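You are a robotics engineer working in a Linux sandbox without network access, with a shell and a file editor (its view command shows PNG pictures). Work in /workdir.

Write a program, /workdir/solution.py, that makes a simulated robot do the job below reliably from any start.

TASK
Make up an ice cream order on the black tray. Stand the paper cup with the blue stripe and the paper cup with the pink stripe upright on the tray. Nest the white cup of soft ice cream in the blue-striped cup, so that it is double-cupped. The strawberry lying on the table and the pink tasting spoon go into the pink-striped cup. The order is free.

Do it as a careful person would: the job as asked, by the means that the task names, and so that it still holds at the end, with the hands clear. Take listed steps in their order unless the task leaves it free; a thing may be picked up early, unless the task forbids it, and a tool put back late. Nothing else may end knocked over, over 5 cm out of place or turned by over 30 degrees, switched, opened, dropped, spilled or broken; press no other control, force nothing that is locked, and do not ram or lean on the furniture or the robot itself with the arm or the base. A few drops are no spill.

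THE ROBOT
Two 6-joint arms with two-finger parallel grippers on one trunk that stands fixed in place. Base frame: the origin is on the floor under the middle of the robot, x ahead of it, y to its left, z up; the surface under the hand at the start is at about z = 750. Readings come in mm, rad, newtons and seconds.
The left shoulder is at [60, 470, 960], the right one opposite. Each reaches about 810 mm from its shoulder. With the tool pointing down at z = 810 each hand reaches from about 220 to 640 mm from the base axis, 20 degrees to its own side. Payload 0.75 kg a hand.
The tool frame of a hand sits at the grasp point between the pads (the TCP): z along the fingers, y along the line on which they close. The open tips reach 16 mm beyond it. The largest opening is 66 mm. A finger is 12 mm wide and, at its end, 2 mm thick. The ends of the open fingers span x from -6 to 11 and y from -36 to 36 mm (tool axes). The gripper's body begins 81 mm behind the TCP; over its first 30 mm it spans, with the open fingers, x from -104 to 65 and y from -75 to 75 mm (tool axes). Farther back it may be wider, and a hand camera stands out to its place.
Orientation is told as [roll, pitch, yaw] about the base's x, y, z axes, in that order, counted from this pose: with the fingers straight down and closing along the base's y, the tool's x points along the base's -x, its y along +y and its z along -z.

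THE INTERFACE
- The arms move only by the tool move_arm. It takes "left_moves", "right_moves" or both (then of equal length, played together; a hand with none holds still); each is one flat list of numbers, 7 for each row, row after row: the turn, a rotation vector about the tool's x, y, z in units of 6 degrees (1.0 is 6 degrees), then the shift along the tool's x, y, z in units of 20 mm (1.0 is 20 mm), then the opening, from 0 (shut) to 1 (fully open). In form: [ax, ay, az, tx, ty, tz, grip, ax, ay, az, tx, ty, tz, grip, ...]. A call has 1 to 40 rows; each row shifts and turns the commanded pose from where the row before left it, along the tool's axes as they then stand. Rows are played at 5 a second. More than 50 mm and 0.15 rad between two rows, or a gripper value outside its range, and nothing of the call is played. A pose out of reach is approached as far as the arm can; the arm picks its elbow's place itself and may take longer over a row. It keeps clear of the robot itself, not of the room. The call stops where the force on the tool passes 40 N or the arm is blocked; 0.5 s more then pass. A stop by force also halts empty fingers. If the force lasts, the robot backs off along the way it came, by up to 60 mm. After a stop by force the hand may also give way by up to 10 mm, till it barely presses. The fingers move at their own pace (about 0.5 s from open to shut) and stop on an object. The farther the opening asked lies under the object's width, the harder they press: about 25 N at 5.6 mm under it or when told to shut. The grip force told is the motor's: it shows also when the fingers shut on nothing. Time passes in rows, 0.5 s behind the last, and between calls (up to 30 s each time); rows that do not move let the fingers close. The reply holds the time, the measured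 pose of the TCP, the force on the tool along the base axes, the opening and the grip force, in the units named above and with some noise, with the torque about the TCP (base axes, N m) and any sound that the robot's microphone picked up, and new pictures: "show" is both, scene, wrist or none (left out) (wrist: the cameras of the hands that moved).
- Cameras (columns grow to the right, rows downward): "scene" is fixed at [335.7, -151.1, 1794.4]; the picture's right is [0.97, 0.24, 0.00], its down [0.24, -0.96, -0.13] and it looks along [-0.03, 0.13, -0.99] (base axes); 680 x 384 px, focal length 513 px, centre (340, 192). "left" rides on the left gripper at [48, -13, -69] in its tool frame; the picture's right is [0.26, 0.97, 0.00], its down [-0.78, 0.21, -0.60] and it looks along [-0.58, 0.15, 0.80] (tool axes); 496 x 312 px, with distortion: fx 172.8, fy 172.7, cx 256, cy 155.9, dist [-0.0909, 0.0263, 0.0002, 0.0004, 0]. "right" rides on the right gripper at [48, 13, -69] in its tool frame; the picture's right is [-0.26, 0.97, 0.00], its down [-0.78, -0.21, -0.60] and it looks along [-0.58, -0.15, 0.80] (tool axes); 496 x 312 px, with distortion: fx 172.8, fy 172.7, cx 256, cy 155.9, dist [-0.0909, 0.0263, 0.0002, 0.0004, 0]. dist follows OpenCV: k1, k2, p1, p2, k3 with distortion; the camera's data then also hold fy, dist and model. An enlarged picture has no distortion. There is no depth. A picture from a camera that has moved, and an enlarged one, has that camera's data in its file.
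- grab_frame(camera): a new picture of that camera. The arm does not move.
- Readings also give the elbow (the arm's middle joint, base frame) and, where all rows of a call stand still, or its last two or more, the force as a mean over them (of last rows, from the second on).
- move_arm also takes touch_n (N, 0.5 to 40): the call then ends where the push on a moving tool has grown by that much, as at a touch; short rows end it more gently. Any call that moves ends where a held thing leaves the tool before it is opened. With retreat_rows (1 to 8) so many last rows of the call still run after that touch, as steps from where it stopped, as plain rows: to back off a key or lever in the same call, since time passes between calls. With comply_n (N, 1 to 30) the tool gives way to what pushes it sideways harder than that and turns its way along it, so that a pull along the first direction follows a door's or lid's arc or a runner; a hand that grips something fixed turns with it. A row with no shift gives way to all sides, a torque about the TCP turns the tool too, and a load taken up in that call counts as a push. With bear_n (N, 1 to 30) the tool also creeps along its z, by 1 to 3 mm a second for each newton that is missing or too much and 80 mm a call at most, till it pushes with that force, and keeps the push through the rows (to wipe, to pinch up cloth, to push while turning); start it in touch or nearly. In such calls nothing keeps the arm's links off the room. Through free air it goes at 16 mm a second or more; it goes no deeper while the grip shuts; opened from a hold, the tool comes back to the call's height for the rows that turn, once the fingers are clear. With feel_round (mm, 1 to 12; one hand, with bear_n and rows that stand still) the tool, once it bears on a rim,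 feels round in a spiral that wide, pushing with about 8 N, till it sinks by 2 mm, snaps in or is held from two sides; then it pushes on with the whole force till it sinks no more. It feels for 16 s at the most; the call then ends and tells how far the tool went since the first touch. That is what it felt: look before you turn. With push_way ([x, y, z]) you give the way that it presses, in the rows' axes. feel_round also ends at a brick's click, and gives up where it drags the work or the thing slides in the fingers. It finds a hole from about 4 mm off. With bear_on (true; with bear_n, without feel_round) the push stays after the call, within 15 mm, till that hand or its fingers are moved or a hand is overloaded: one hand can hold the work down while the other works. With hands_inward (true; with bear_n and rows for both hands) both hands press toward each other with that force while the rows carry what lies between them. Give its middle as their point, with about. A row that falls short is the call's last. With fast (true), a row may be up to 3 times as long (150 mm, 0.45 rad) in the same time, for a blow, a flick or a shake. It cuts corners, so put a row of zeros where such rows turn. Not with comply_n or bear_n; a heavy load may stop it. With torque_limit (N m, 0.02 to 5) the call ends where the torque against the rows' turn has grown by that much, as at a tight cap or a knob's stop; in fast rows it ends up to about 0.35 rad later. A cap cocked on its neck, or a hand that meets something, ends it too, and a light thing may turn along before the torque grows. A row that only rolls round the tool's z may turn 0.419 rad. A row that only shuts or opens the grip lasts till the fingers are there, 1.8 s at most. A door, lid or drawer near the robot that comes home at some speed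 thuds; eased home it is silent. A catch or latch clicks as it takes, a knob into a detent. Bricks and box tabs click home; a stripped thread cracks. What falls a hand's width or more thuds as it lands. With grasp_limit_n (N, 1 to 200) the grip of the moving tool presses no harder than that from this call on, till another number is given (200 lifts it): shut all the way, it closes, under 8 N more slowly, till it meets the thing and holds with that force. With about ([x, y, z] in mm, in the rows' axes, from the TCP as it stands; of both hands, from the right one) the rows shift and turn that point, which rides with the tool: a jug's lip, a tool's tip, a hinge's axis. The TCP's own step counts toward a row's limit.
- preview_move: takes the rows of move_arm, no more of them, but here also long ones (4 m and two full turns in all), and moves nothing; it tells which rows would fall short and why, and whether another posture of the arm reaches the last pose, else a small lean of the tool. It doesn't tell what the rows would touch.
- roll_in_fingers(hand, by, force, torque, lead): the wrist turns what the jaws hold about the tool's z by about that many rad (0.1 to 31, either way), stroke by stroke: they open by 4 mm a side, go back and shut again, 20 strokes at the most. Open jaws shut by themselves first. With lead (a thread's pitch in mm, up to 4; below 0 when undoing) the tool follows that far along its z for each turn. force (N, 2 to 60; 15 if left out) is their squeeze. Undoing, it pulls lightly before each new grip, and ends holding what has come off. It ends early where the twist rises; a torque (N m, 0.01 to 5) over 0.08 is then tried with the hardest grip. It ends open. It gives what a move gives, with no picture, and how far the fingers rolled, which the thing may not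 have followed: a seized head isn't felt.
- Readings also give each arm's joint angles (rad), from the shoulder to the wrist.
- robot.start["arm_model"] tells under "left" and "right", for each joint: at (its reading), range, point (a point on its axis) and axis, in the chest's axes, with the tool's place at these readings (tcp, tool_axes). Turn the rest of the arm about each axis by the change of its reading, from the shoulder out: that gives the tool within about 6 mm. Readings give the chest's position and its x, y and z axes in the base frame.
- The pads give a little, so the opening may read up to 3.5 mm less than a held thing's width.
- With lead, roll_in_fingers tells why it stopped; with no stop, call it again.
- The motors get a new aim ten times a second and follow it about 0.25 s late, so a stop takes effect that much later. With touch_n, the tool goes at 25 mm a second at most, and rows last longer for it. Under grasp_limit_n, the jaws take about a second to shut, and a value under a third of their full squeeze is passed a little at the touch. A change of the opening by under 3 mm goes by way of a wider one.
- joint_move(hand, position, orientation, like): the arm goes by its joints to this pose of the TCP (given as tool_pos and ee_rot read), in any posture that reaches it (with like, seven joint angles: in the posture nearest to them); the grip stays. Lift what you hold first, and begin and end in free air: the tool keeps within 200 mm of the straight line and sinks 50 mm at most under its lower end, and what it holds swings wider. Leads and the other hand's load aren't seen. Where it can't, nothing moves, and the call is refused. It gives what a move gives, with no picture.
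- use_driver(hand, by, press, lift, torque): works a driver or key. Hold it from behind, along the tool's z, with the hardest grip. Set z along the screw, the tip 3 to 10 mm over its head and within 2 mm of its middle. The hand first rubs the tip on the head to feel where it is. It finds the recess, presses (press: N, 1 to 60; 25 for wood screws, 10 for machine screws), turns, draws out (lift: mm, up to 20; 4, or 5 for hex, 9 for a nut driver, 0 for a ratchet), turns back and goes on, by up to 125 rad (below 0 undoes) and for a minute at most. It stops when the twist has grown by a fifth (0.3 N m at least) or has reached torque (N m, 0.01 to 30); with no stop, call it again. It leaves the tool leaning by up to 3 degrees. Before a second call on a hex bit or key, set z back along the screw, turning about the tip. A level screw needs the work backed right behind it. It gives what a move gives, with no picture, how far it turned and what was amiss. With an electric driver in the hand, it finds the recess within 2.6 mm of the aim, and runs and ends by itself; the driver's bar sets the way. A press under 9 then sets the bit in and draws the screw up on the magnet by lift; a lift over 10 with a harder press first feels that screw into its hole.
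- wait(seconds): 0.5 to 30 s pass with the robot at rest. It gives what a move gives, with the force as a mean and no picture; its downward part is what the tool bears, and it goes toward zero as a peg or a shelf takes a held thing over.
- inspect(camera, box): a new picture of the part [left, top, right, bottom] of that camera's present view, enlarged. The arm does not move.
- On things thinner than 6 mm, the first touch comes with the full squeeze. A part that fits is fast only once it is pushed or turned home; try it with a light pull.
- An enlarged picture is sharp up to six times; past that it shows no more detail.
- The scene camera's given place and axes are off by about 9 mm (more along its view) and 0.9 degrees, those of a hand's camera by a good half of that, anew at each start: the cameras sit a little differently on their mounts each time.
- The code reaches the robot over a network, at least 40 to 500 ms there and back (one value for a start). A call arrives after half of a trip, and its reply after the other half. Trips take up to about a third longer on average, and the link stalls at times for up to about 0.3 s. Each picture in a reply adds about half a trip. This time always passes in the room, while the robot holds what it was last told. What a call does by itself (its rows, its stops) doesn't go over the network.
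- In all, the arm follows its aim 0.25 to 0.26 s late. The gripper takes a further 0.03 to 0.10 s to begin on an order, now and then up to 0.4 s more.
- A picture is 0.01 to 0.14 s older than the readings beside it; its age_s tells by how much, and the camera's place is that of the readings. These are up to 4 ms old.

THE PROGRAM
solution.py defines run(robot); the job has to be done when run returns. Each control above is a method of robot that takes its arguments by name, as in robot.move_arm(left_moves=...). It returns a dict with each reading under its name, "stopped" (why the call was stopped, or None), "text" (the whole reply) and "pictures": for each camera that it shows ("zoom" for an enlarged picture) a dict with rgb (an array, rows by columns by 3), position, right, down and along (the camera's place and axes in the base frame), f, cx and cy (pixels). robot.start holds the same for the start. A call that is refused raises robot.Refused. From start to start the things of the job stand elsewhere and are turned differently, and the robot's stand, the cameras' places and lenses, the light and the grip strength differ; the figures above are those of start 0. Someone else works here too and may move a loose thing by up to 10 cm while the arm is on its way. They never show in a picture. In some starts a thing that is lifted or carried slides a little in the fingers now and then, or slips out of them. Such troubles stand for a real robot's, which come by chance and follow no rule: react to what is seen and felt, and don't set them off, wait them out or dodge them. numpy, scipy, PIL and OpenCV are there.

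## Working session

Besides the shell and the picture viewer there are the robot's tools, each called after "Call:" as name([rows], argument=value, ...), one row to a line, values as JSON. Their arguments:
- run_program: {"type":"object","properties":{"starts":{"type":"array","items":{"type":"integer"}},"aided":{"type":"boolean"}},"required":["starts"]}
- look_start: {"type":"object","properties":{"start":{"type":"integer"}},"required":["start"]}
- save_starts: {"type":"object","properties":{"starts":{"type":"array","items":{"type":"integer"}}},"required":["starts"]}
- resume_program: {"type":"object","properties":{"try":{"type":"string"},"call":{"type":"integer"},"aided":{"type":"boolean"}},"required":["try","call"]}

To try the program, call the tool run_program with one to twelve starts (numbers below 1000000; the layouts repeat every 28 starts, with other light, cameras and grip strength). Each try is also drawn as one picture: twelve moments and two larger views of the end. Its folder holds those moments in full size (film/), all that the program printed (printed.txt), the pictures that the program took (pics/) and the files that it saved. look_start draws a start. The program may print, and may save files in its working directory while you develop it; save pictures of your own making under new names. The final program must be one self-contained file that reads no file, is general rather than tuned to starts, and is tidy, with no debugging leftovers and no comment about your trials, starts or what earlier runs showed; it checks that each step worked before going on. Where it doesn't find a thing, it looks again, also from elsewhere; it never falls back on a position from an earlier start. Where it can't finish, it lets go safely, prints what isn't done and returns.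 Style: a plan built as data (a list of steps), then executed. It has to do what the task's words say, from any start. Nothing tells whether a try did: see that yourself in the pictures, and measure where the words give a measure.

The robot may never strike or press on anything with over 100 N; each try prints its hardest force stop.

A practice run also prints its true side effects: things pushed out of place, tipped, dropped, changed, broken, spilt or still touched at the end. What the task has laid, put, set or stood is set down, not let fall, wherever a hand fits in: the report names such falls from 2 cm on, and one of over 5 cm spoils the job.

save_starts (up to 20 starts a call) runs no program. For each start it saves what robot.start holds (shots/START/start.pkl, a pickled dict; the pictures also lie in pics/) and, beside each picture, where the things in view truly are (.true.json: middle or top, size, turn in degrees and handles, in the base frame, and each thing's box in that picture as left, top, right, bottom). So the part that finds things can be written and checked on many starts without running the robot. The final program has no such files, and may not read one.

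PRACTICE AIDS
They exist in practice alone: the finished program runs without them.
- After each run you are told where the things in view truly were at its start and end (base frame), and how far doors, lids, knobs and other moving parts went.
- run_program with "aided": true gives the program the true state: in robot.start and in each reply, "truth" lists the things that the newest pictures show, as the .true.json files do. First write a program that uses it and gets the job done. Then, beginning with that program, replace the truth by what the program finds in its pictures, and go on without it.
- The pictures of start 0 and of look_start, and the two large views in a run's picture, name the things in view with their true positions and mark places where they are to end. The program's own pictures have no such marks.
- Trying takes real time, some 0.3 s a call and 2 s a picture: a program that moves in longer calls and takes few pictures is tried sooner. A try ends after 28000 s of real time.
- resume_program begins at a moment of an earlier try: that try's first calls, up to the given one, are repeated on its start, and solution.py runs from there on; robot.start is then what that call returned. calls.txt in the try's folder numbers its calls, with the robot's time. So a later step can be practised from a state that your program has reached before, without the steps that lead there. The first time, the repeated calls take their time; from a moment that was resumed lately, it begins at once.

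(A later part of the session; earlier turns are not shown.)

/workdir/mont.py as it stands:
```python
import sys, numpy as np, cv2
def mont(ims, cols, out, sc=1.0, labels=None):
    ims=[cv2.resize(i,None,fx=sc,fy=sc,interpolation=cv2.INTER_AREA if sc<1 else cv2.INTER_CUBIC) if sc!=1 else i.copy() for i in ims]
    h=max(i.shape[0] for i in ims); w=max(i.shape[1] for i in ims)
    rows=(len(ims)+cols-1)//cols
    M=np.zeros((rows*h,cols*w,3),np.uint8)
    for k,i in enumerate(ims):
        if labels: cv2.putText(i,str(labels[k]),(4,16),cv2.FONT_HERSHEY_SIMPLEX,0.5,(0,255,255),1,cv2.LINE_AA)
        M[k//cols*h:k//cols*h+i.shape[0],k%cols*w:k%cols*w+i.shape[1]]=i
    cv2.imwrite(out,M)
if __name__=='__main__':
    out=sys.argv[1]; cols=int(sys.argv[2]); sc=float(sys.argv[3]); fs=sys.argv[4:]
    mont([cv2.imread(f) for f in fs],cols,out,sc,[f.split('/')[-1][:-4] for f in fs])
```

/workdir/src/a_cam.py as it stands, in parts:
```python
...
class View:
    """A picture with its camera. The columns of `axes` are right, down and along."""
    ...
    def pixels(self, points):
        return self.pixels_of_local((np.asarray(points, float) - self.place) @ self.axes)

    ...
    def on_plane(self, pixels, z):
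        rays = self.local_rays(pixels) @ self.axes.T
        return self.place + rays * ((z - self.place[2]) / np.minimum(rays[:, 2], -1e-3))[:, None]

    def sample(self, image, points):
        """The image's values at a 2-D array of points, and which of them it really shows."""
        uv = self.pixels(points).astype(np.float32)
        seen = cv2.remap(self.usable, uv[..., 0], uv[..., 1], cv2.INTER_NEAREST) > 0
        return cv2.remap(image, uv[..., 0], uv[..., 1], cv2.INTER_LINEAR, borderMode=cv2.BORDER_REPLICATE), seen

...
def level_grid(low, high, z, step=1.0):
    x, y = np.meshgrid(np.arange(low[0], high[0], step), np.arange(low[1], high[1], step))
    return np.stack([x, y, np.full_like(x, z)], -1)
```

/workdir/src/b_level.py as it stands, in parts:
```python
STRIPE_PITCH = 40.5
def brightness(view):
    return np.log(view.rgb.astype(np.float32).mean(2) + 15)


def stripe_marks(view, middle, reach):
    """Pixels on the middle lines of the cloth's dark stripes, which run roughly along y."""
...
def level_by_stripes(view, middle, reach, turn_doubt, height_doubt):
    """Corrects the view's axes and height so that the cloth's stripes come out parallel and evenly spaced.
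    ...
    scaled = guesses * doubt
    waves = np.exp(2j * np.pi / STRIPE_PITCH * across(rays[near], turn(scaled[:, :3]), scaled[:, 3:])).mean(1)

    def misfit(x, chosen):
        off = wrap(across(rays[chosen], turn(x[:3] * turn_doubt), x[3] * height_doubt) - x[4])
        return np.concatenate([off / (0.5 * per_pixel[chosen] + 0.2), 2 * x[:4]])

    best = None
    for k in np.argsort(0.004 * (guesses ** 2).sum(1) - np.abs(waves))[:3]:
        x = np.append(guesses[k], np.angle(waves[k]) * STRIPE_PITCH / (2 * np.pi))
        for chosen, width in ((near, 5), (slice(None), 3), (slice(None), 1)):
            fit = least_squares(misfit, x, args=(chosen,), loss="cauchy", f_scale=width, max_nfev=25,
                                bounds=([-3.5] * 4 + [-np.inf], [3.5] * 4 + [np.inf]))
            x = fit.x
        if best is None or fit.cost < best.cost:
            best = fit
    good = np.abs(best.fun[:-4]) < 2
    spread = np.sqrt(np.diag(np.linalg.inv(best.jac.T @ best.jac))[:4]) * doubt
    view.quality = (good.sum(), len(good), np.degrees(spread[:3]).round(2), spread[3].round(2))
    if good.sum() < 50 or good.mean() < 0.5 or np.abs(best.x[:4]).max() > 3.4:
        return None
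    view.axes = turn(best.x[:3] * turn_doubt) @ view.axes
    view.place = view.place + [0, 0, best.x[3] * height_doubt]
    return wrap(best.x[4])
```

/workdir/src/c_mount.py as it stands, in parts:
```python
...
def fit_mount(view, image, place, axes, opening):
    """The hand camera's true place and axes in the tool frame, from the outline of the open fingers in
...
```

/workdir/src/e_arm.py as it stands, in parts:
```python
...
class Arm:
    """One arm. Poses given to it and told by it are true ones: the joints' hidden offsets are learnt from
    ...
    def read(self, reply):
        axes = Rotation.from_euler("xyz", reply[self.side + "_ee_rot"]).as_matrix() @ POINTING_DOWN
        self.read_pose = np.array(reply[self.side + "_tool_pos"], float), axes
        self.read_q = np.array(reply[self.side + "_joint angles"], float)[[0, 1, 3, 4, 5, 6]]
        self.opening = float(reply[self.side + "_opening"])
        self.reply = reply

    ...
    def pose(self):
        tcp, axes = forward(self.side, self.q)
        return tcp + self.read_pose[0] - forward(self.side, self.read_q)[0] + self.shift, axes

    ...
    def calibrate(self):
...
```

View /workdir/w/m1.png

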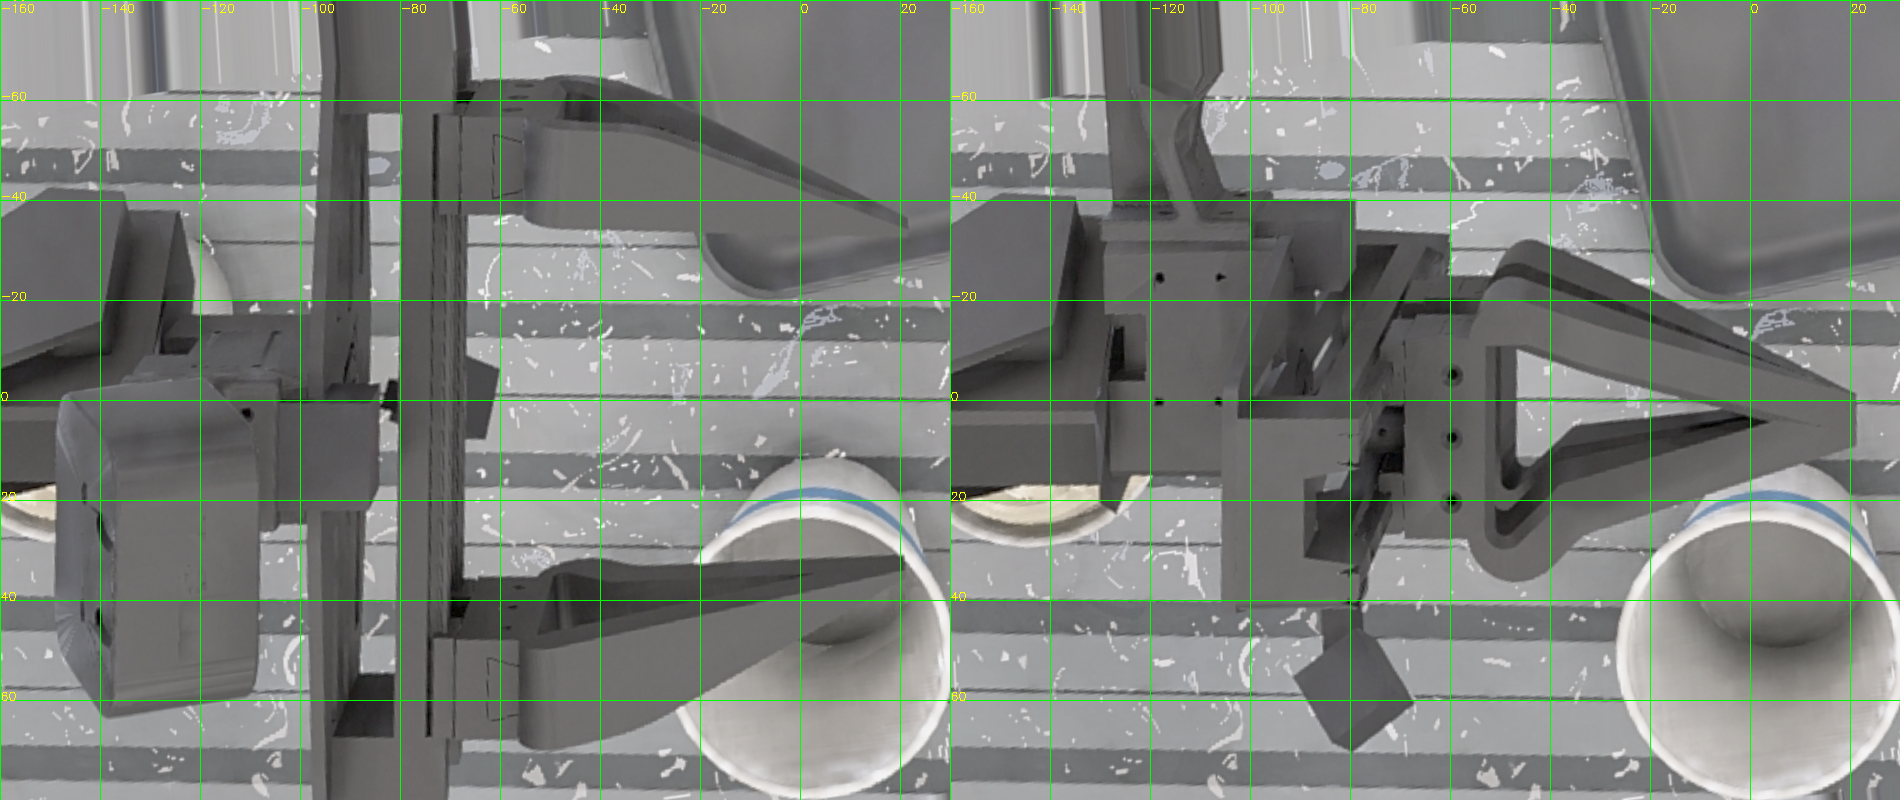

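```bash
cd /workdir && python3 - <<'E'
import pickle,cv2,numpy as np
from mont import mont
L=pickle.load(open('runs/004_start1/log.pkl','rb'))
ims=[];lab=[]
for i,(n,k,r) in enumerate(L):
    for c,p in r.get('pictures',{}).items():
        if c in('left','right'): ims.append(np.array(p['rgb'])[...,::-1].astype(np.uint8).copy()); lab.append(f'{i} {c}')
print(len(ims)); mont(ims[:16],4,'w/m1.png',1,lab)
mont([cv2.imread(f'shots/{i}/pics/000_scene.png') for i in range(0,27,3)],3,'w/m2.png',1,list(range(0,27,3)))
E
```

```text
19
```

View /workdir/w/m1.png

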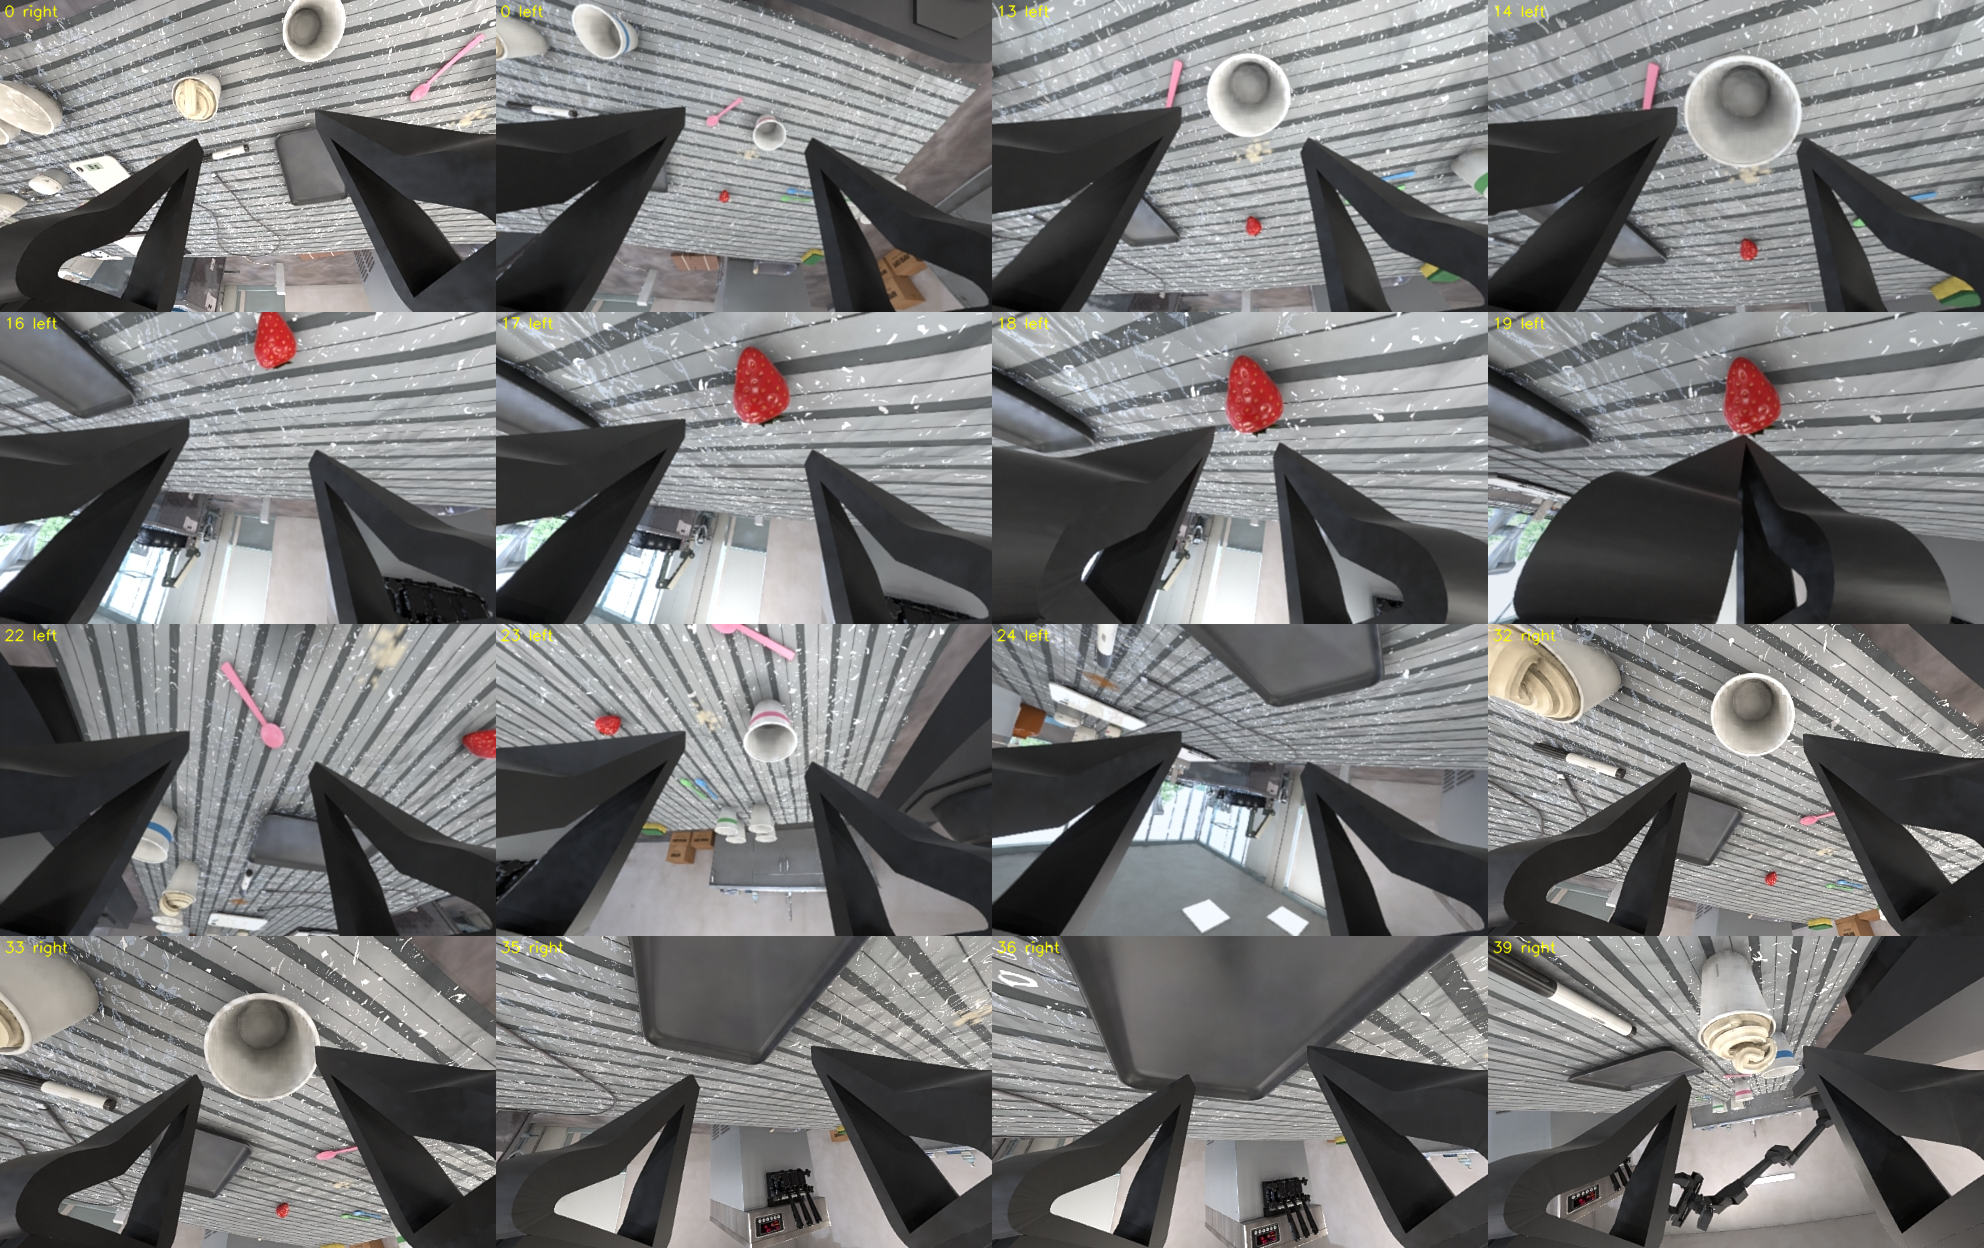

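View /workdir/w/m2.png

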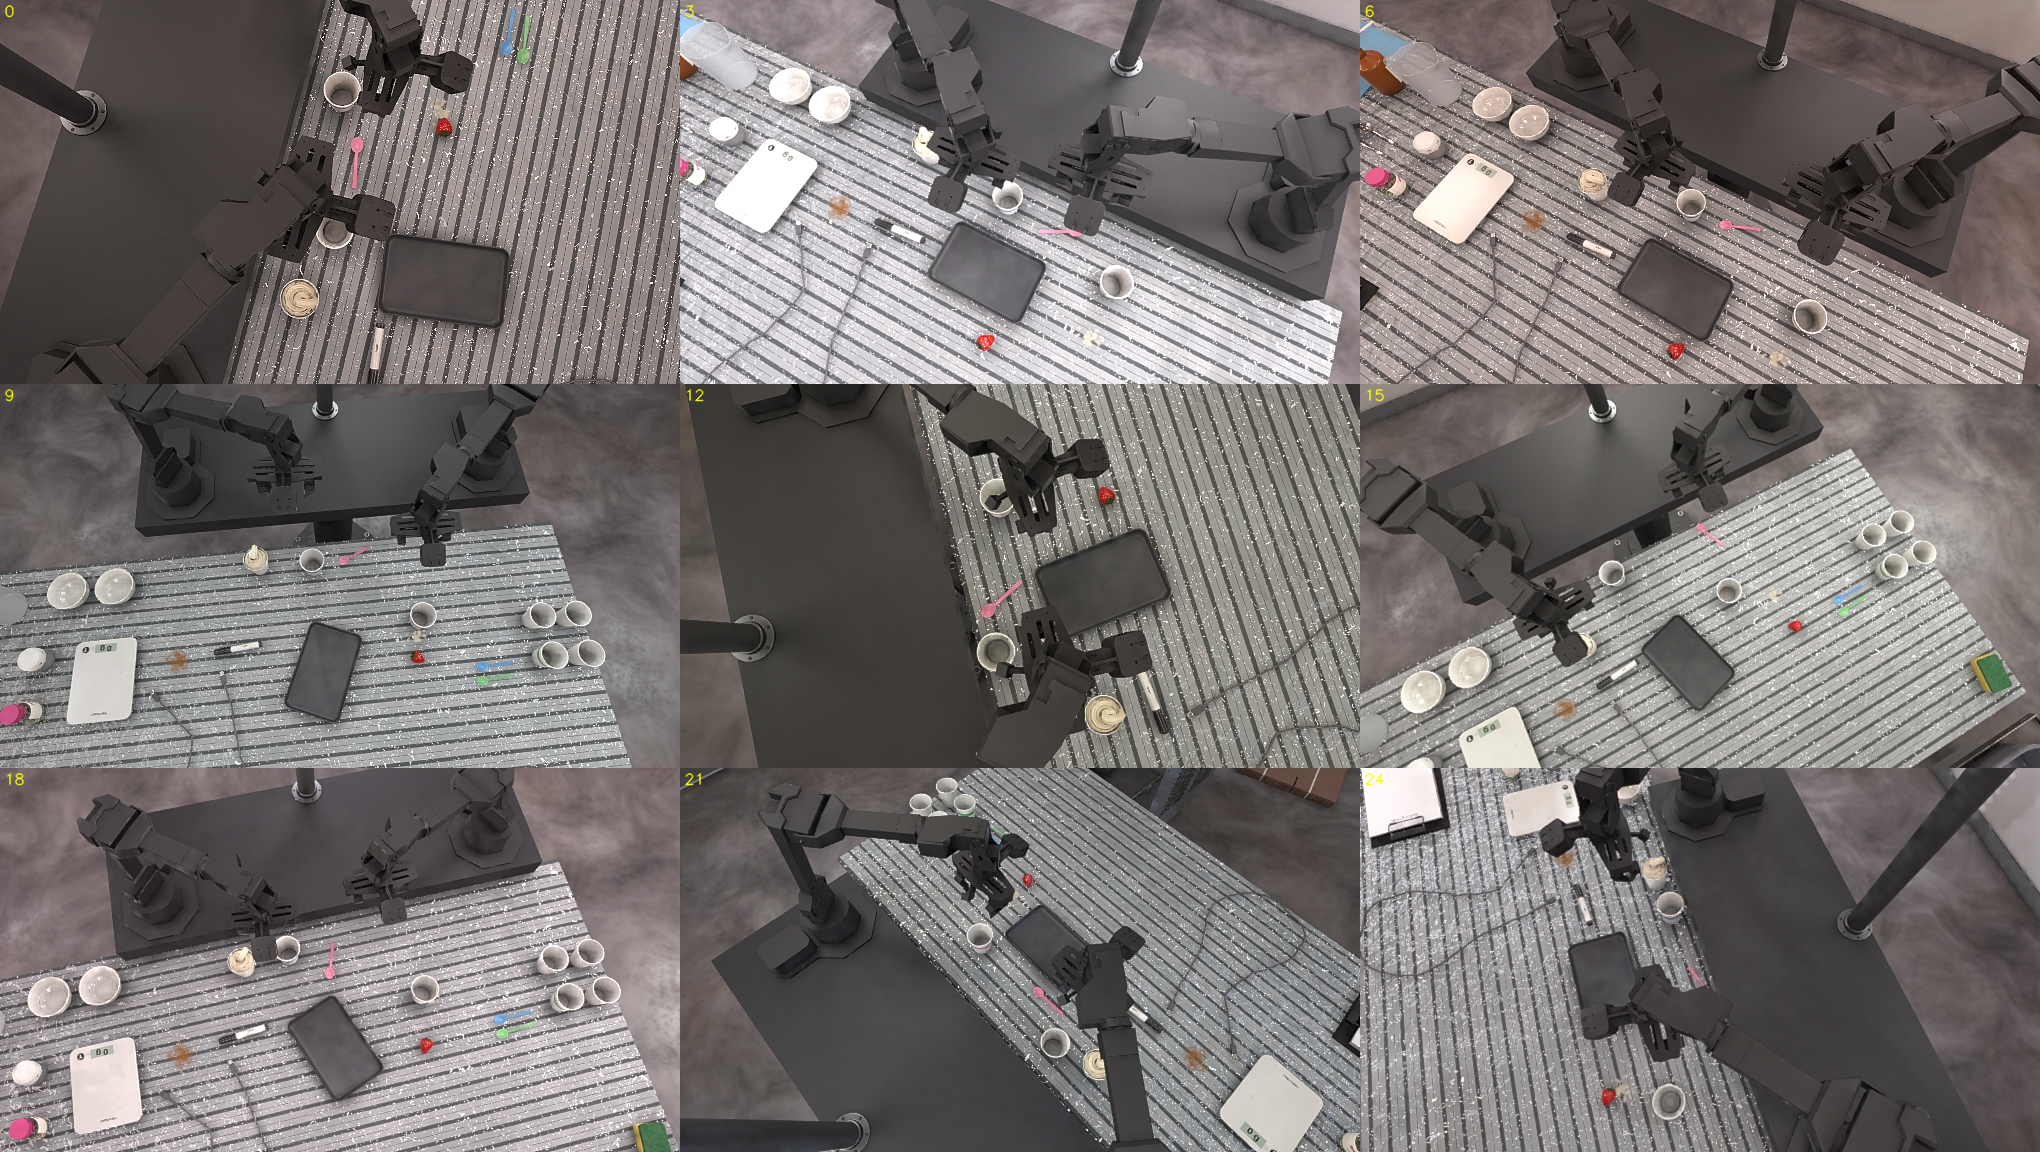

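```bash
cd /workdir && cat > load.py <<'E'
import glob,pickle,json,sys,time
for f in sorted(glob.glob('/workdir/src/[a-y]_*.py')): exec(compile(open(f).read(),f,'exec'))
from mont import mont
np.set_printoptions(precision=1, suppress=True, linewidth=200)
E
cat > data.py <<'E'
from load import *
out=[]
for run in ('004_start0','004_start1','005_start5'):
    L=pickle.load(open(f'runs/{run}/log.pkl','rb')); S=L[0][2]
    T={}
    for n,k,r in L:
        for t in r.get('truth',[]): T[(t['name'],tuple(np.round(t['centre'][:2],-1)))]=t
    T=list(T.values())
    sv=View(S['pictures']['scene']); ph=level_by_stripes(sv,np.array([500.,0]),np.array([350,600]),0.015,10)
    class Rb: start=S
    for side in ('left','right'):
        A=Arm(Rb,side); reps=[(i,r) for i,(n,k,r) in enumerate(L) if side in r.get('pictures',{}) and side+'_opening' in r]
        op=[np.array(r['pictures'][side]['rgb']).mean(2) for i,r in reps if r[side+'_opening']>65]
        m=fit_mount(View(S['pictures'][side]),np.max(op[:3],0),*A.nominal_mount,66.0); A.mount=m[:2]
        for i,r in reps:
            A.read(r); v=View(r['pictures'][side]); tcp,axes=A.pose
            v.place,v.axes=tcp+axes@A.mount[0],axes@A.mount[1]
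            s=level_by_stripes(v,v.place[:2],400,0.05,7)
            if s is not None:
                v.place[0]+=(ph-s+STRIPE_PITCH/2)%STRIPE_PITCH-STRIPE_PITCH/2
                A.sightings.append((A.read_q,v.place.copy(),v.axes)); A.calibrate(); v.place=A.pose[0]+v.axes@A.mount[1].T@A.mount[0]
            print(run,i,side,s is not None,getattr(v,'quality',None),np.degrees(A.offsets),A.shift)
            out.append(dict(name=f'{run} {i} {side}',view=v.__dict__,truth=T,ok=s is not None,opening=A.opening,mount=A.mount))
pickle.dump(out,open('w/hand.pkl','wb'))
out=[]
for i in range(28):
    S=pickle.load(open(f'shots/{i}/start.pkl','rb')); T=json.load(open(f'shots/{i}/pics/000_scene.true.json'))['things']
    sv=View(S['pictures']['scene']); ph=level_by_stripes(sv,np.array([500.,0]),np.array([350,600]),0.015,10)
    out.append(dict(name=f'scene {i}',view=sv.__dict__,truth=T,ok=ph is not None,phase=ph))
pickle.dump(out,open('w/scene.pkl','wb'))
E
time python3 data.py
```

```text
004_start0 0 left True (np.int64(721), 735, array([0.1, 0.1, 0. ]), np.float64(0.4)) [-0.2 -0.  -0.1 -0.2  2.6 -1.9] [ 5.1  0.  -0.1]
004_start0 13 left True (np.int64(612), 631, array([0. , 0.1, 0. ]), np.float64(0.33)) [-0.2 -0.  -0.2 -0.2  2.7 -2. ] [5.1 0.  0.6]
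004_start0 14 left True (np.int64(484), 519, array([0. , 0.1, 0. ]), np.float64(0.29)) [-0.2 -0.1 -0.1 -0.3  2.7 -2. ] [4.9 0.  1.1]
004_start0 16 left True (np.int64(434), 438, array([0.1, 0.1, 0.1]), np.float64(0.74)) [-0.   0.1 -0.1 -0.3  2.5 -1.9] [4.8 0.  0.3]
004_start0 17 left True (np.int64(247), 256, array([0.1, 0.1, 0.1]), np.float64(0.6)) [ 0.1  0.3 -0.2 -0.3  2.5 -1.8] [5.7 0.  2.3]
004_start0 18 left True (np.int64(254), 262, array([0.1, 0.1, 0.1]), np.float64(0.62)) [ 0.1  0.4 -0.3 -0.3  2.5 -1.8] [5.4 0.  2.3]
004_start0 19 left True (np.int64(267), 270, array([0.1, 0.1, 0.1]), np.float64(0.63)) [ 0.1  0.3 -0.3 -0.3  2.5 -1.8] [5.6 0.  0.7]
004_start0 22 left True (np.int64(533), 554, array([0.1, 0. , 0. ]), np.float64(0.14)) [-0.2 -0.2  0.2 -0.4  2.5 -2. ] [5.2 0.  0.7]
004_start0 23 left True (np.int64(457), 464, array([0.1, 0.1, 0.1]), np.float64(0.33)) [-0.  -0.1  0.1 -0.3  2.4 -1.9] [6.1 0.  0.7]
004_start0 24 left True (np.int64(208), 211, array([0.1, 0.2, 0.2]), np.float64(1.39)) [-0.1  0.  -0.  -0.3  2.6 -1.8] [5.2 0.  1. ]
004_start0 0 right True (np.int64(559), 569, array([0.1, 0.2, 0. ]), np.float64(0.82)) [ 0.  -0.5 -0.3  3.4 -1.4  1.7] [-0.9  0.  -0.1]
004_start0 32 right True (np.int64(515), 541, array([0.1, 0.1, 0. ]), np.float64(0.36)) [ 0.1 -0.5 -0.2  3.2 -1.4  1.7] [-2.1  0.   0.1]
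004_start0 33 right True (np.int64(424), 454, array([0.1, 0.1, 0. ]), np.float64(0.31)) [ 0.1 -0.3 -0.2  3.2 -1.4  1.7] [-1.9  0.   1.4]
004_start0 35 right True (np.int64(319), 320, array([0.1, 0.1, 0.1]), np.float64(0.88)) [-0.5 -0.1 -0.   3.1 -1.8  1. ] [-7.4  0.   0.9]
004_start0 36 right True (np.int64(141), 143, array([0.1, 0.2, 0.2]), np.float64(1.03)) [-0.5 -0.1 -0.2  3.  -1.7  0.9] [-7.5  0.   1.1]
004_start0 39 right True (np.int64(138), 157, array([0.3, 0.1, 0.2]), np.float64(1.05)) [-0.5 -0.3  0.4  3.  -2.2  0.9] [-6.4  0.   3. ]
004_start0 40 right True (np.int64(161), 170, array([0.1, 0.1, 0.1]), np.float64(0.3)) [-0.5 -0.4  0.4  3.  -2.2  0.9] [-6.   0.   2.7]
004_start0 41 right True (np.int64(155), 167, array([0.1, 0.1, 0.1]), np.float64(0.32)) [-0.6 -0.3  0.4  3.1 -2.2  0.8] [-6.8  0.   2. ]
004_start0 42 right True (np.int64(155), 164, array([0.1, 0.1, 0.1]), np.float64(0.32)) [-0.5 -0.3  0.4  3.1 -2.2  0.9] [-6.4  0.   1.9]
004_start1 0 left True (np.int64(687), 702, array([0.1, 0.1, 0. ]), np.float64(0.61)) [-0.2 -0.1 -0.2  2.4  2.2 -0.4] [6.1 0.  0.7]
004_start1 13 left True (np.int64(676), 695, array([0. , 0.1, 0. ]), np.float64(0.27)) [-0.3 -0.2  0.   2.1  2.2 -0.7] [4.2 0.  0.9]
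004_start1 14 left True (np.int64(485), 507, array([0. , 0.1, 0. ]), np.float64(0.26)) [-0.4 -0.3  0.1  2.2  2.1 -0.8] [4.5 0.  1.4]
004_start1 16 left True (np.int64(398), 405, array([0.1, 0.1, 0.1]), np.float64(0.83)) [-0.5  0.  -0.2  2.1  2.2 -0.9] [3.3 0.  1.1]
004_start1 17 left True (np.int64(259), 268, array([0.1, 0.1, 0.1]), np.float64(0.55)) [-0.6 -0.2 -0.1  2.1  2.2 -1. ] [2.8 0.  0.4]
004_start1 18 left True (np.int64(232), 236, array([0.1, 0.1, 0.1]), np.float64(0.56)) [-0.6 -0.1 -0.1  2.1  2.2 -1. ] [2.7 0.  0.7]
004_start1 19 left True (np.int64(250), 253, array([0.1, 0.1, 0.1]), np.float64(0.6)) [-0.6 -0.1 -0.1  2.1  2.3 -0.9] [2.9 0.  1.2]
004_start1 22 left True (np.int64(594), 614, array([0.1, 0. , 0. ]), np.float64(0.1)) [-0.7 -0.  -0.2  2.1  2.3 -1.1] [3.6 0.  1.7]
004_start1 23 left True (np.int64(526), 534, array([0.1, 0. , 0. ]), np.float64(0.23)) [-0.7  0.  -0.   2.2  1.9 -1.1] [3.6 0.  2.6]
004_start1 24 left True (np.int64(208), 211, array([0.2, 0.2, 0.2]), np.float64(1.63)) [-0.7 -0.1  0.   2.1  2.1 -1. ] [3.5 0.  2.3]
004_start1 0 right True (np.int64(710), 723, array([0.1, 0.1, 0. ]), np.float64(0.41)) [ 0.3  0.   0.2 -2.9  1.3 -0.3] [-4.8  0.  -0. ]
004_start1 32 right True (np.int64(495), 525, array([0.1, 0.1, 0. ]), np.float64(0.38)) [ 0.2 -0.   0.2 -3.   1.3 -0.1] [-5.5  0.  -1.1]
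004_start1 33 right True (np.int64(384), 417, array([0.1, 0.1, 0.1]), np.float64(0.34)) [ 0.2 -0.   0.2 -3.   1.3 -0.1] [-5.2  0.  -0.6]
004_start1 35 right True (np.int64(318), 324, array([0.1, 0.1, 0.1]), np.float64(0.56)) [ 0.5 -0.1  0.3 -2.8  1.   0. ] [-2.5  0.  -1.5]
004_start1 36 right True (np.int64(97), 107, array([0.1, 0.1, 0.1]), np.float64(0.63)) [ 0.5 -0.1  0.2 -2.8  1.1  0.1] [-2.2  0.  -1.3]
004_start1 39 right True (np.int64(191), 212, array([0.1, 0.1, 0.1]), np.float64(0.46)) [ 0.5  0.5 -0.6 -2.5  1.3  0. ] [-3.4  0.   1.1]
004_start1 40 right True (np.int64(167), 189, array([0.1, 0.1, 0.1]), np.float64(0.25)) [ 0.5  0.5 -0.4 -2.5  1.2  0.1] [-2.   0.   2.7]
004_start1 41 right True (np.int64(168), 188, array([0.1, 0.1, 0.1]), np.float64(0.24)) [ 0.5  0.5 -0.4 -2.4  1.3  0.1] [-2.2  0.   1.5]
004_start1 42 right True (np.int64(170), 192, array([0.1, 0.1, 0.1]), np.float64(0.24)) [ 0.5  0.5 -0.4 -2.5  1.2  0.1] [-1.8  0.   1.7]
005_start5 0 left True (np.int64(751), 759, array([0.1, 0.1, 0. ]), np.float64(0.37)) [-0.2 -0.1 -0.3  0.5 -1.1 -1.1] [ 5.2  0.  -0.1]
005_start5 0 right True (np.int64(569), 578, array([0.1, 0.1, 0. ]), np.float64(0.62)) [-0.4 -0.1 -0.2 -0.7  0.2  2.2] [ 6.8  0.  -0.1]
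005_start5 3 right True (np.int64(585), 623, array([0.1, 0.1, 0. ]), np.float64(0.39)) [-0.2 -0.1 -0.3 -0.8  0.   2.2] [ 7.2  0.  -0.7]
005_start5 37 right True (np.int64(587), 626, array([0.1, 0.1, 0. ]), np.float64(0.36)) [-0.2 -0.  -0.3 -0.8  0.   2.3] [ 7.2  0.  -0.7]
005_start5 51 right True (np.int64(79), 152, array([0.2, 0.1, 0.2]), np.float64(0.81)) [-3.6 -1.2 -1.  -1.1  2.  -1.1] [-12.2   0.  -14.3]
005_start5 59 right True (np.int64(109), 110, array([0.2, 0.1, 0.1]), np.float64(0.31)) [ 0.1 -0.2  0.2 -0.8 -0.2  2.9] [9.5 0.  0.1]
real	0m44.553s
user	0m38.534s
sys	0m4.166s
```

```bash
cd /workdir && cat > t.py <<'E'
from load import *
H=pickle.load(open('w/hand.pkl','rb'))
def V(d):
    v=View.__new__(View); v.__dict__=dict(d['view']); return v
L=pickle.load(open('runs/005_start5/log.pkl','rb'))
class Rb: start=L[0][2]
A=Arm(Rb,'right'); A.mount=H[-1]['mount']; A.offsets=np.radians([-.2,0,-.3,-.8,0,2.3]); A.shift=np.array([7.2,0,-.7])
ims=[]
for i in (51,59):
    r=L[i][2]; A.read(r); v=View(r['pictures']['right']); tcp,axes=A.pose
    v.place,v.axes=tcp+axes@A.mount[0],axes@A.mount[1]
    m=stripe_marks(v,v.place[:2],400); im=cv2.resize(v.rgb[...,::-1],None,fx=2,fy=2)
    for p in m: cv2.circle(im,tuple((p*2+.5).round().astype(int)),2,(0,0,255),-1)
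    ims.append(im); print(v.place)
    g=level_grid(v.place[:2]-[200,50],v.place[:2]+[250,330],750,0.6); a,s=v.sample(v.rgb,g); a=a[...,::-1].copy()
    for p in v.on_plane(m,750): cv2.circle(a,tuple(((p[:2]-g[0,0,:2])/.6).round().astype(int)),2,(0,0,255),-1)
    ims.append(a)
mont(ims,2,'w/m1.png')
E
python3 t.py
```

```text
[ 312.8 -452.2  868.3]
[ 315.  -440.5  797.4]
```

View /workdir/w/m1.png

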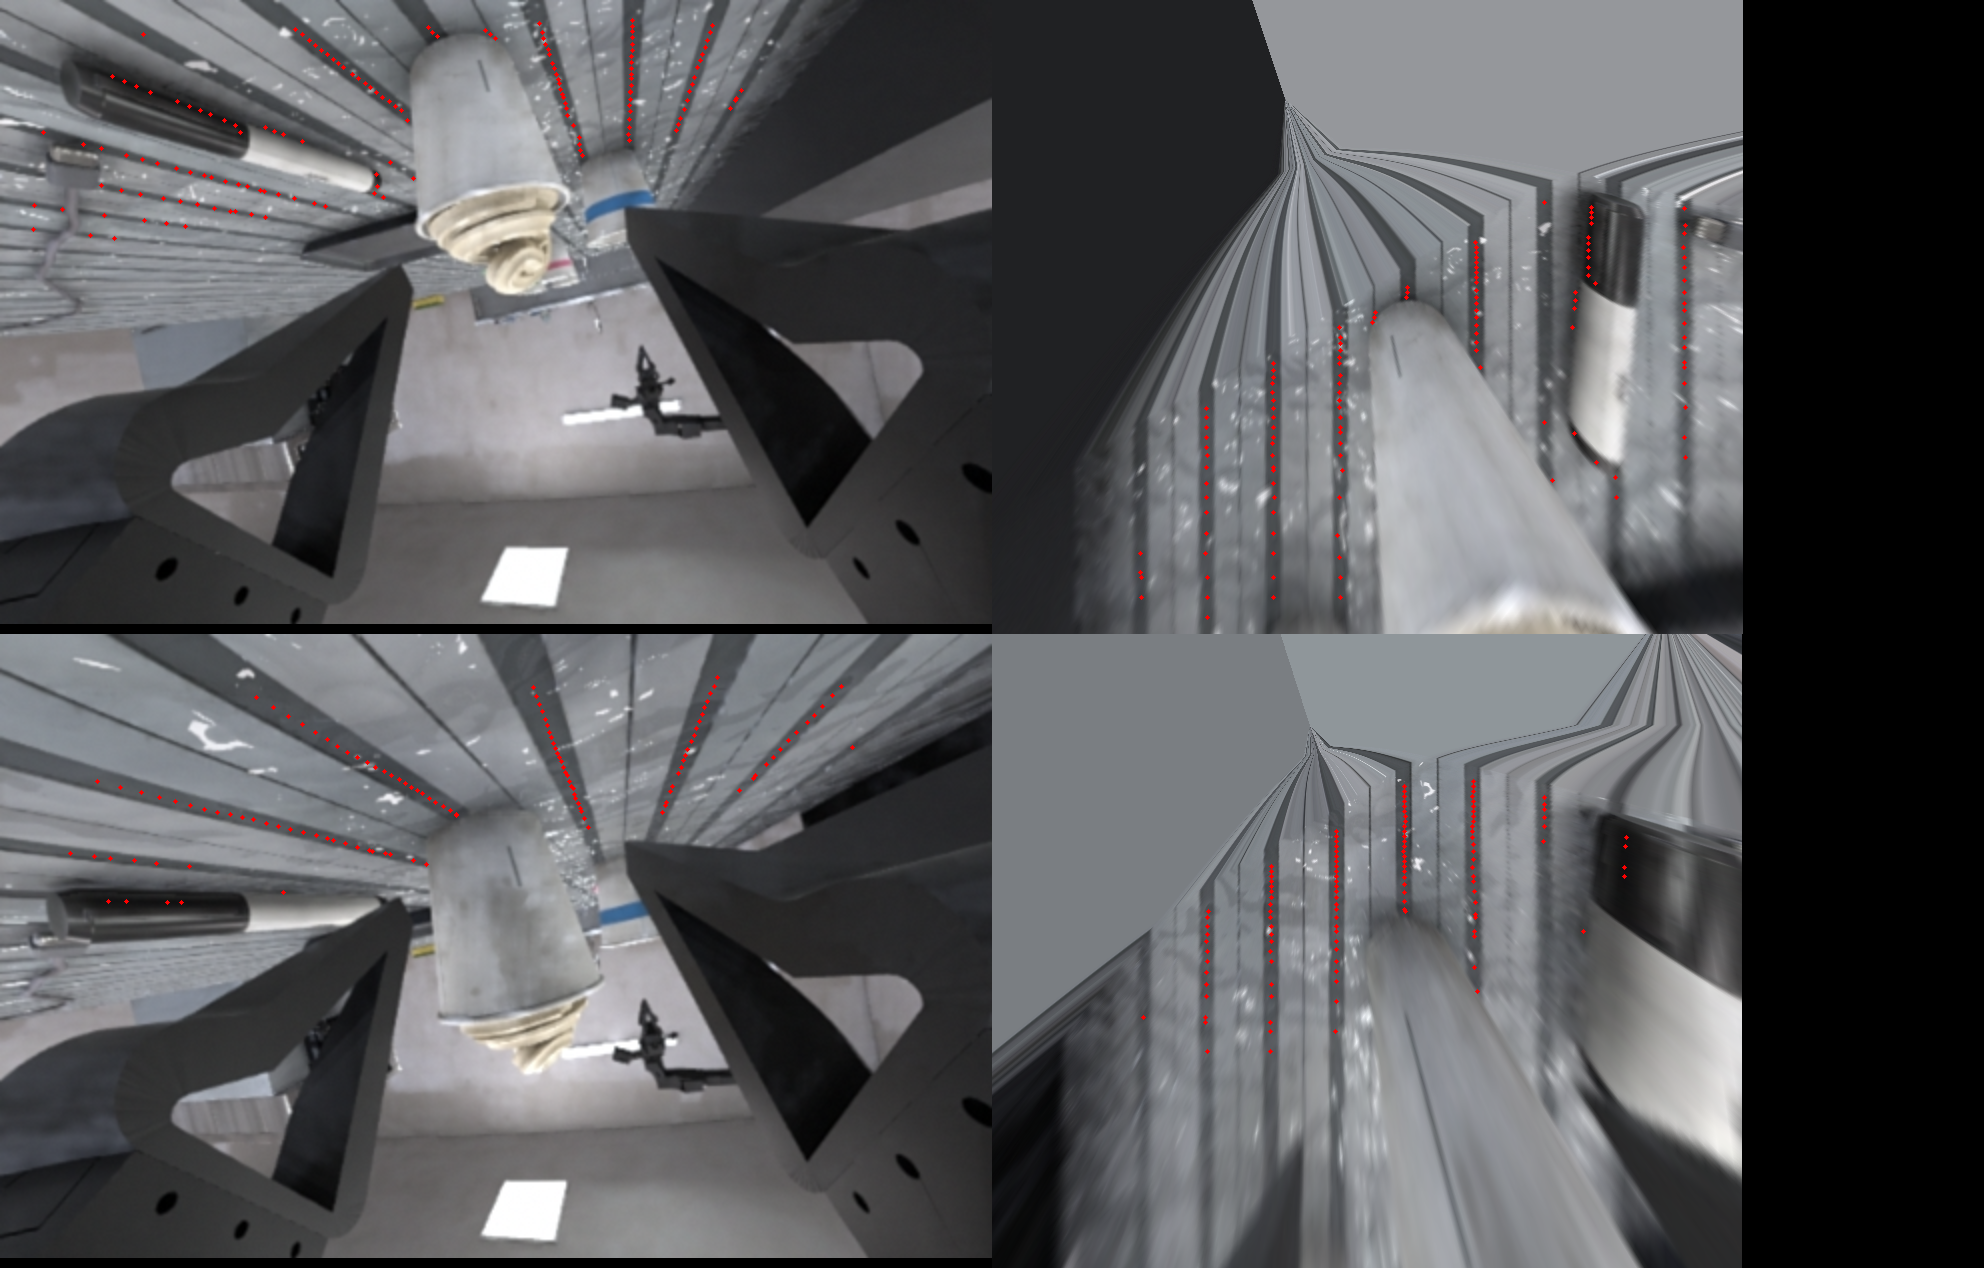

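```bash
cd /workdir && python3 - <<'E'
s=open('src/b_level.py').read()
s=s.replace('''    for k in np.argsort(0.004 * (guesses ** 2).sum(1) - np.abs(waves))[:3]:
        x = np.append(guesses[k], np.angle(waves[k]) * STRIPE_PITCH / (2 * np.pi))
        for chosen, width in ((near, 5), (slice(None), 3), (slice(None), 1)):
''','''    for k in [len(guesses) // 2, *np.argsort(0.004 * (guesses ** 2).sum(1) - np.abs(waves))[:3]]:
        x = np.append(guesses[k], np.angle(waves[k]) * STRIPE_PITCH / (2 * np.pi))
        for chosen, width in ((near, 2), (slice(None), 2), (slice(None), 1)):
''').replace('good.mean() < 0.5','good.mean() < 0.7')
open('src/b_level.py','w').write(s)
E
cat > src/f_see.py <<'E'
CUP_HEIGHT, FOOT_RADIUS, WALL_SLOPE, RIM_RADIUS, RIM_WIDTH = 70.0, 25.5, 0.126, 36.2, 3.0


def circle(radius, z, angles):
    return np.stack(np.broadcast_arrays(radius * np.cos(angles), radius * np.sin(angles), z), -1)


def edge_field(view, blur):
    """Unit vectors across the picture's edges, toward the brighter side; short where the edge is faint."""
    image = cv2.GaussianBlur(brightness(view), (0, 0), blur)
    slope = np.dstack([cv2.Sobel(image, -1, 1, 0), cv2.Sobel(image, -1, 0, 1)]) * blur / 8
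    return slope / np.sqrt((slope ** 2).sum(2, keepdims=True) + 0.02 ** 2)


def outline_match(view, field, lines):
    """How well the picture's edges follow each of N outlines. `lines` holds (corners, polarity) pairs:
    corners are (N, M, 3); polarity is 1 or -1 where the left or right side is known to be brighter, else 0."""
    total = weight = shown = 0
    for corners, polarity in lines:
        uv = view.pixels(corners).astype(np.float32)
        way, middle = np.diff(uv, axis=1), (uv[:, 1:] + uv[:, :-1]) / 2
        length = np.linalg.norm(way, axis=-1) + 1e-6
        edge = cv2.remap(field, middle, None, cv2.INTER_LINEAR)
        seen = length * cv2.remap(view.usable, middle, None, cv2.INTER_NEAREST)
        across = (edge[..., 0] * way[..., 1] - edge[..., 1] * way[..., 0]) / length
        agreement = polarity * across * np.abs(across) if polarity else 2 * across ** 2 - (edge ** 2).sum(-1)
        total, weight, shown = total + (agreement * seen).sum(1), weight + length.sum(1), shown + seen.sum(1)
    return total / np.maximum(shown, 0.75 * weight)


def cup_outline(view, feet, count=24):
    """The lines that upright cups standing at `feet` (N, 3) show to a view."""
    feet = feet[:, None]
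    around = np.linspace(0, 2 * np.pi, count + 1)
    lines = [(feet + circle(RIM_RADIUS, CUP_HEIGHT, around), 1), (feet + circle(RIM_RADIUS - RIM_WIDTH, CUP_HEIGHT, around), -1)]
    offset = view.place - feet
    facing = np.arctan2(offset[..., 1], offset[..., 0])
    half = np.arccos(np.minimum((FOOT_RADIUS + WALL_SLOPE * offset[..., 2]) / np.linalg.norm(offset[..., :2], axis=-1), 1))
    lines.append((feet + circle(FOOT_RADIUS, 0.0, facing + half * np.linspace(-1, 1, count // 3 + 1)), 0))
    heights = np.linspace(0, 0.85 * CUP_HEIGHT, count // 4 + 1) * np.minimum(half, 1)
    for sign in (-1, 1):
        lines.append((feet + circle(FOOT_RADIUS + WALL_SLOPE * heights, heights, facing + sign * half), 0))
    return lines
E
python3 data.py | grep 005; cat >> load.py <<'E'
def V(d):
    v=View.__new__(View); v.__dict__=dict(d['view']); return v
def draw(v,im,lines,sc,col=(0,0,255)):
    for c,p in lines:
        for uv in v.pixels(c):
            for q in uv: cv2.circle(im,tuple(((q+.5)*sc*16-8).round().astype(int)),16,col,-1,cv2.LINE_AA,4)
E
cat > t.py <<'E'
from load import *
H=pickle.load(open('w/hand.pkl','rb'))
ims=[];lab=[]
for d in H:
    v=V(d)
    for t in d['truth']:
        if 'cup' not in t['name']: continue
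        f=np.array([*t['centre'][:2],750.]); c=f+[0,0,50]; uv=v.pixels(c)
        if not(40<uv[0]<456 and 25<uv[1]<200) or np.linalg.norm(c-v.place)>260 or (c-v.place)@v.axes[:,2]<30: continue
        p=f
        for step,n,bl in ((1.5,14,1.5),(0.3,6,0.8)):
            g=level_grid(p[:2]-n*step,p[:2]+(n+.5)*step,750,step).reshape(-1,3)
            s=outline_match(v,edge_field(v,bl),cup_outline(v,g,48)); p=g[s.argmax()]
        print(d['name'],t['name'],p-f,s.max().round(2))
        im=cv2.resize(v.rgb[...,::-1],None,fx=3,fy=3,interpolation=cv2.INTER_CUBIC); draw(v,im,cup_outline(v,p[None],48),3)
        u,w=(uv*3).astype(int); u=max(u-200,0); w=max(w-200,0); ims.append(im[w:w+400,u:u+400]); lab.append(d['name'])
print(len(ims)); mont(ims[:20],5,'w/m1.png',1,lab)
E
python3 t.py
```

```text
005_start5 0 left True (np.int64(751), 759, array([0.1, 0.1, 0. ]), np.float64(0.37)) [-0.2 -0.1 -0.3  0.5 -1.1 -1.1] [ 5.2  0.  -0.1]
005_start5 0 right True (np.int64(569), 578, array([0.1, 0.1, 0. ]), np.float64(0.62)) [-0.4 -0.1 -0.2 -0.7  0.2  2.2] [ 6.8  0.  -0.1]
005_start5 3 right True (np.int64(585), 623, array([0.1, 0.1, 0. ]), np.float64(0.39)) [-0.2 -0.1 -0.3 -0.8  0.   2.2] [ 7.2  0.  -0.7]
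005_start5 37 right True (np.int64(587), 626, array([0.1, 0.1, 0. ]), np.float64(0.36)) [-0.2 -0.  -0.3 -0.8  0.   2.3] [ 7.2  0.  -0.7]
005_start5 51 right True (np.int64(128), 152, array([0.2, 0.1, 0.1]), np.float64(0.67)) [ 0.3 -0.1  0.1 -0.8 -0.2  2.9] [9.8 0.  0. ]
005_start5 59 right True (np.int64(111), 113, array([0.2, 0.1, 0.1]), np.float64(0.35)) [ 0.3  0.   0.2 -0.7 -0.4  2.9] [9.9 0.  1.5]
004_start0 13 left pink striped paper cup [-1.2  1.5  0. ] 0.61
004_start0 14 left pink striped paper cup [-3.   2.4  0. ] 0.37
004_start0 32 right blue striped paper cup [-0.9  7.8  0. ] 0.7
004_start0 33 right blue striped paper cup [-2.4  7.2  0. ] 0.45
004_start0 39 right small white ice cream cup [-1.2  9.9  0. ] 0.42
004_start0 40 right small white ice cream cup [-2.7  4.8  0. ] 0.17
004_start0 41 right small white ice cream cup [22.5  9.3  0. ] 0.14
004_start0 42 right small white ice cream cup [-2.7 16.2  0. ] 0.15
004_start1 13 left pink striped paper cup [-3.  -4.2  0. ] 0.61
004_start1 14 left pink striped paper cup [-3.9 -3.   0. ] 0.35
004_start1 23 left pink striped paper cup [-3.6  0.   0. ] 0.58
004_start1 32 right blue striped paper cup [-3.  -3.6  0. ] 0.63
004_start1 32 right small white ice cream cup [-2.4 -6.3  0. ] 0.52
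004_start1 33 right blue striped paper cup [-4.5 -4.2  0. ] 0.38
004_start1 39 right small white ice cream cup [-3.6  1.5  0. ] 0.45
004_start1 40 right small white ice cream cup [-3.6  1.2  0. ] 0.24
004_start1 41 right small white ice cream cup [-1.8 21.3  0. ] 0.15
004_start1 42 right small white ice cream cup [-3.6  2.1  0. ] 0.21
005_start5 3 right small white ice cream cup [13.2 -3.3  0. ] 0.22
005_start5 37 right small white ice cream cup [12.3 -3.   0. ] 0.22
005_start5 51 right small white ice cream cup [12.3  7.5  0. ] 0.33
005_start5 59 right small white ice cream cup [ 5.7 -7.5  0. ] 0.19
22
```

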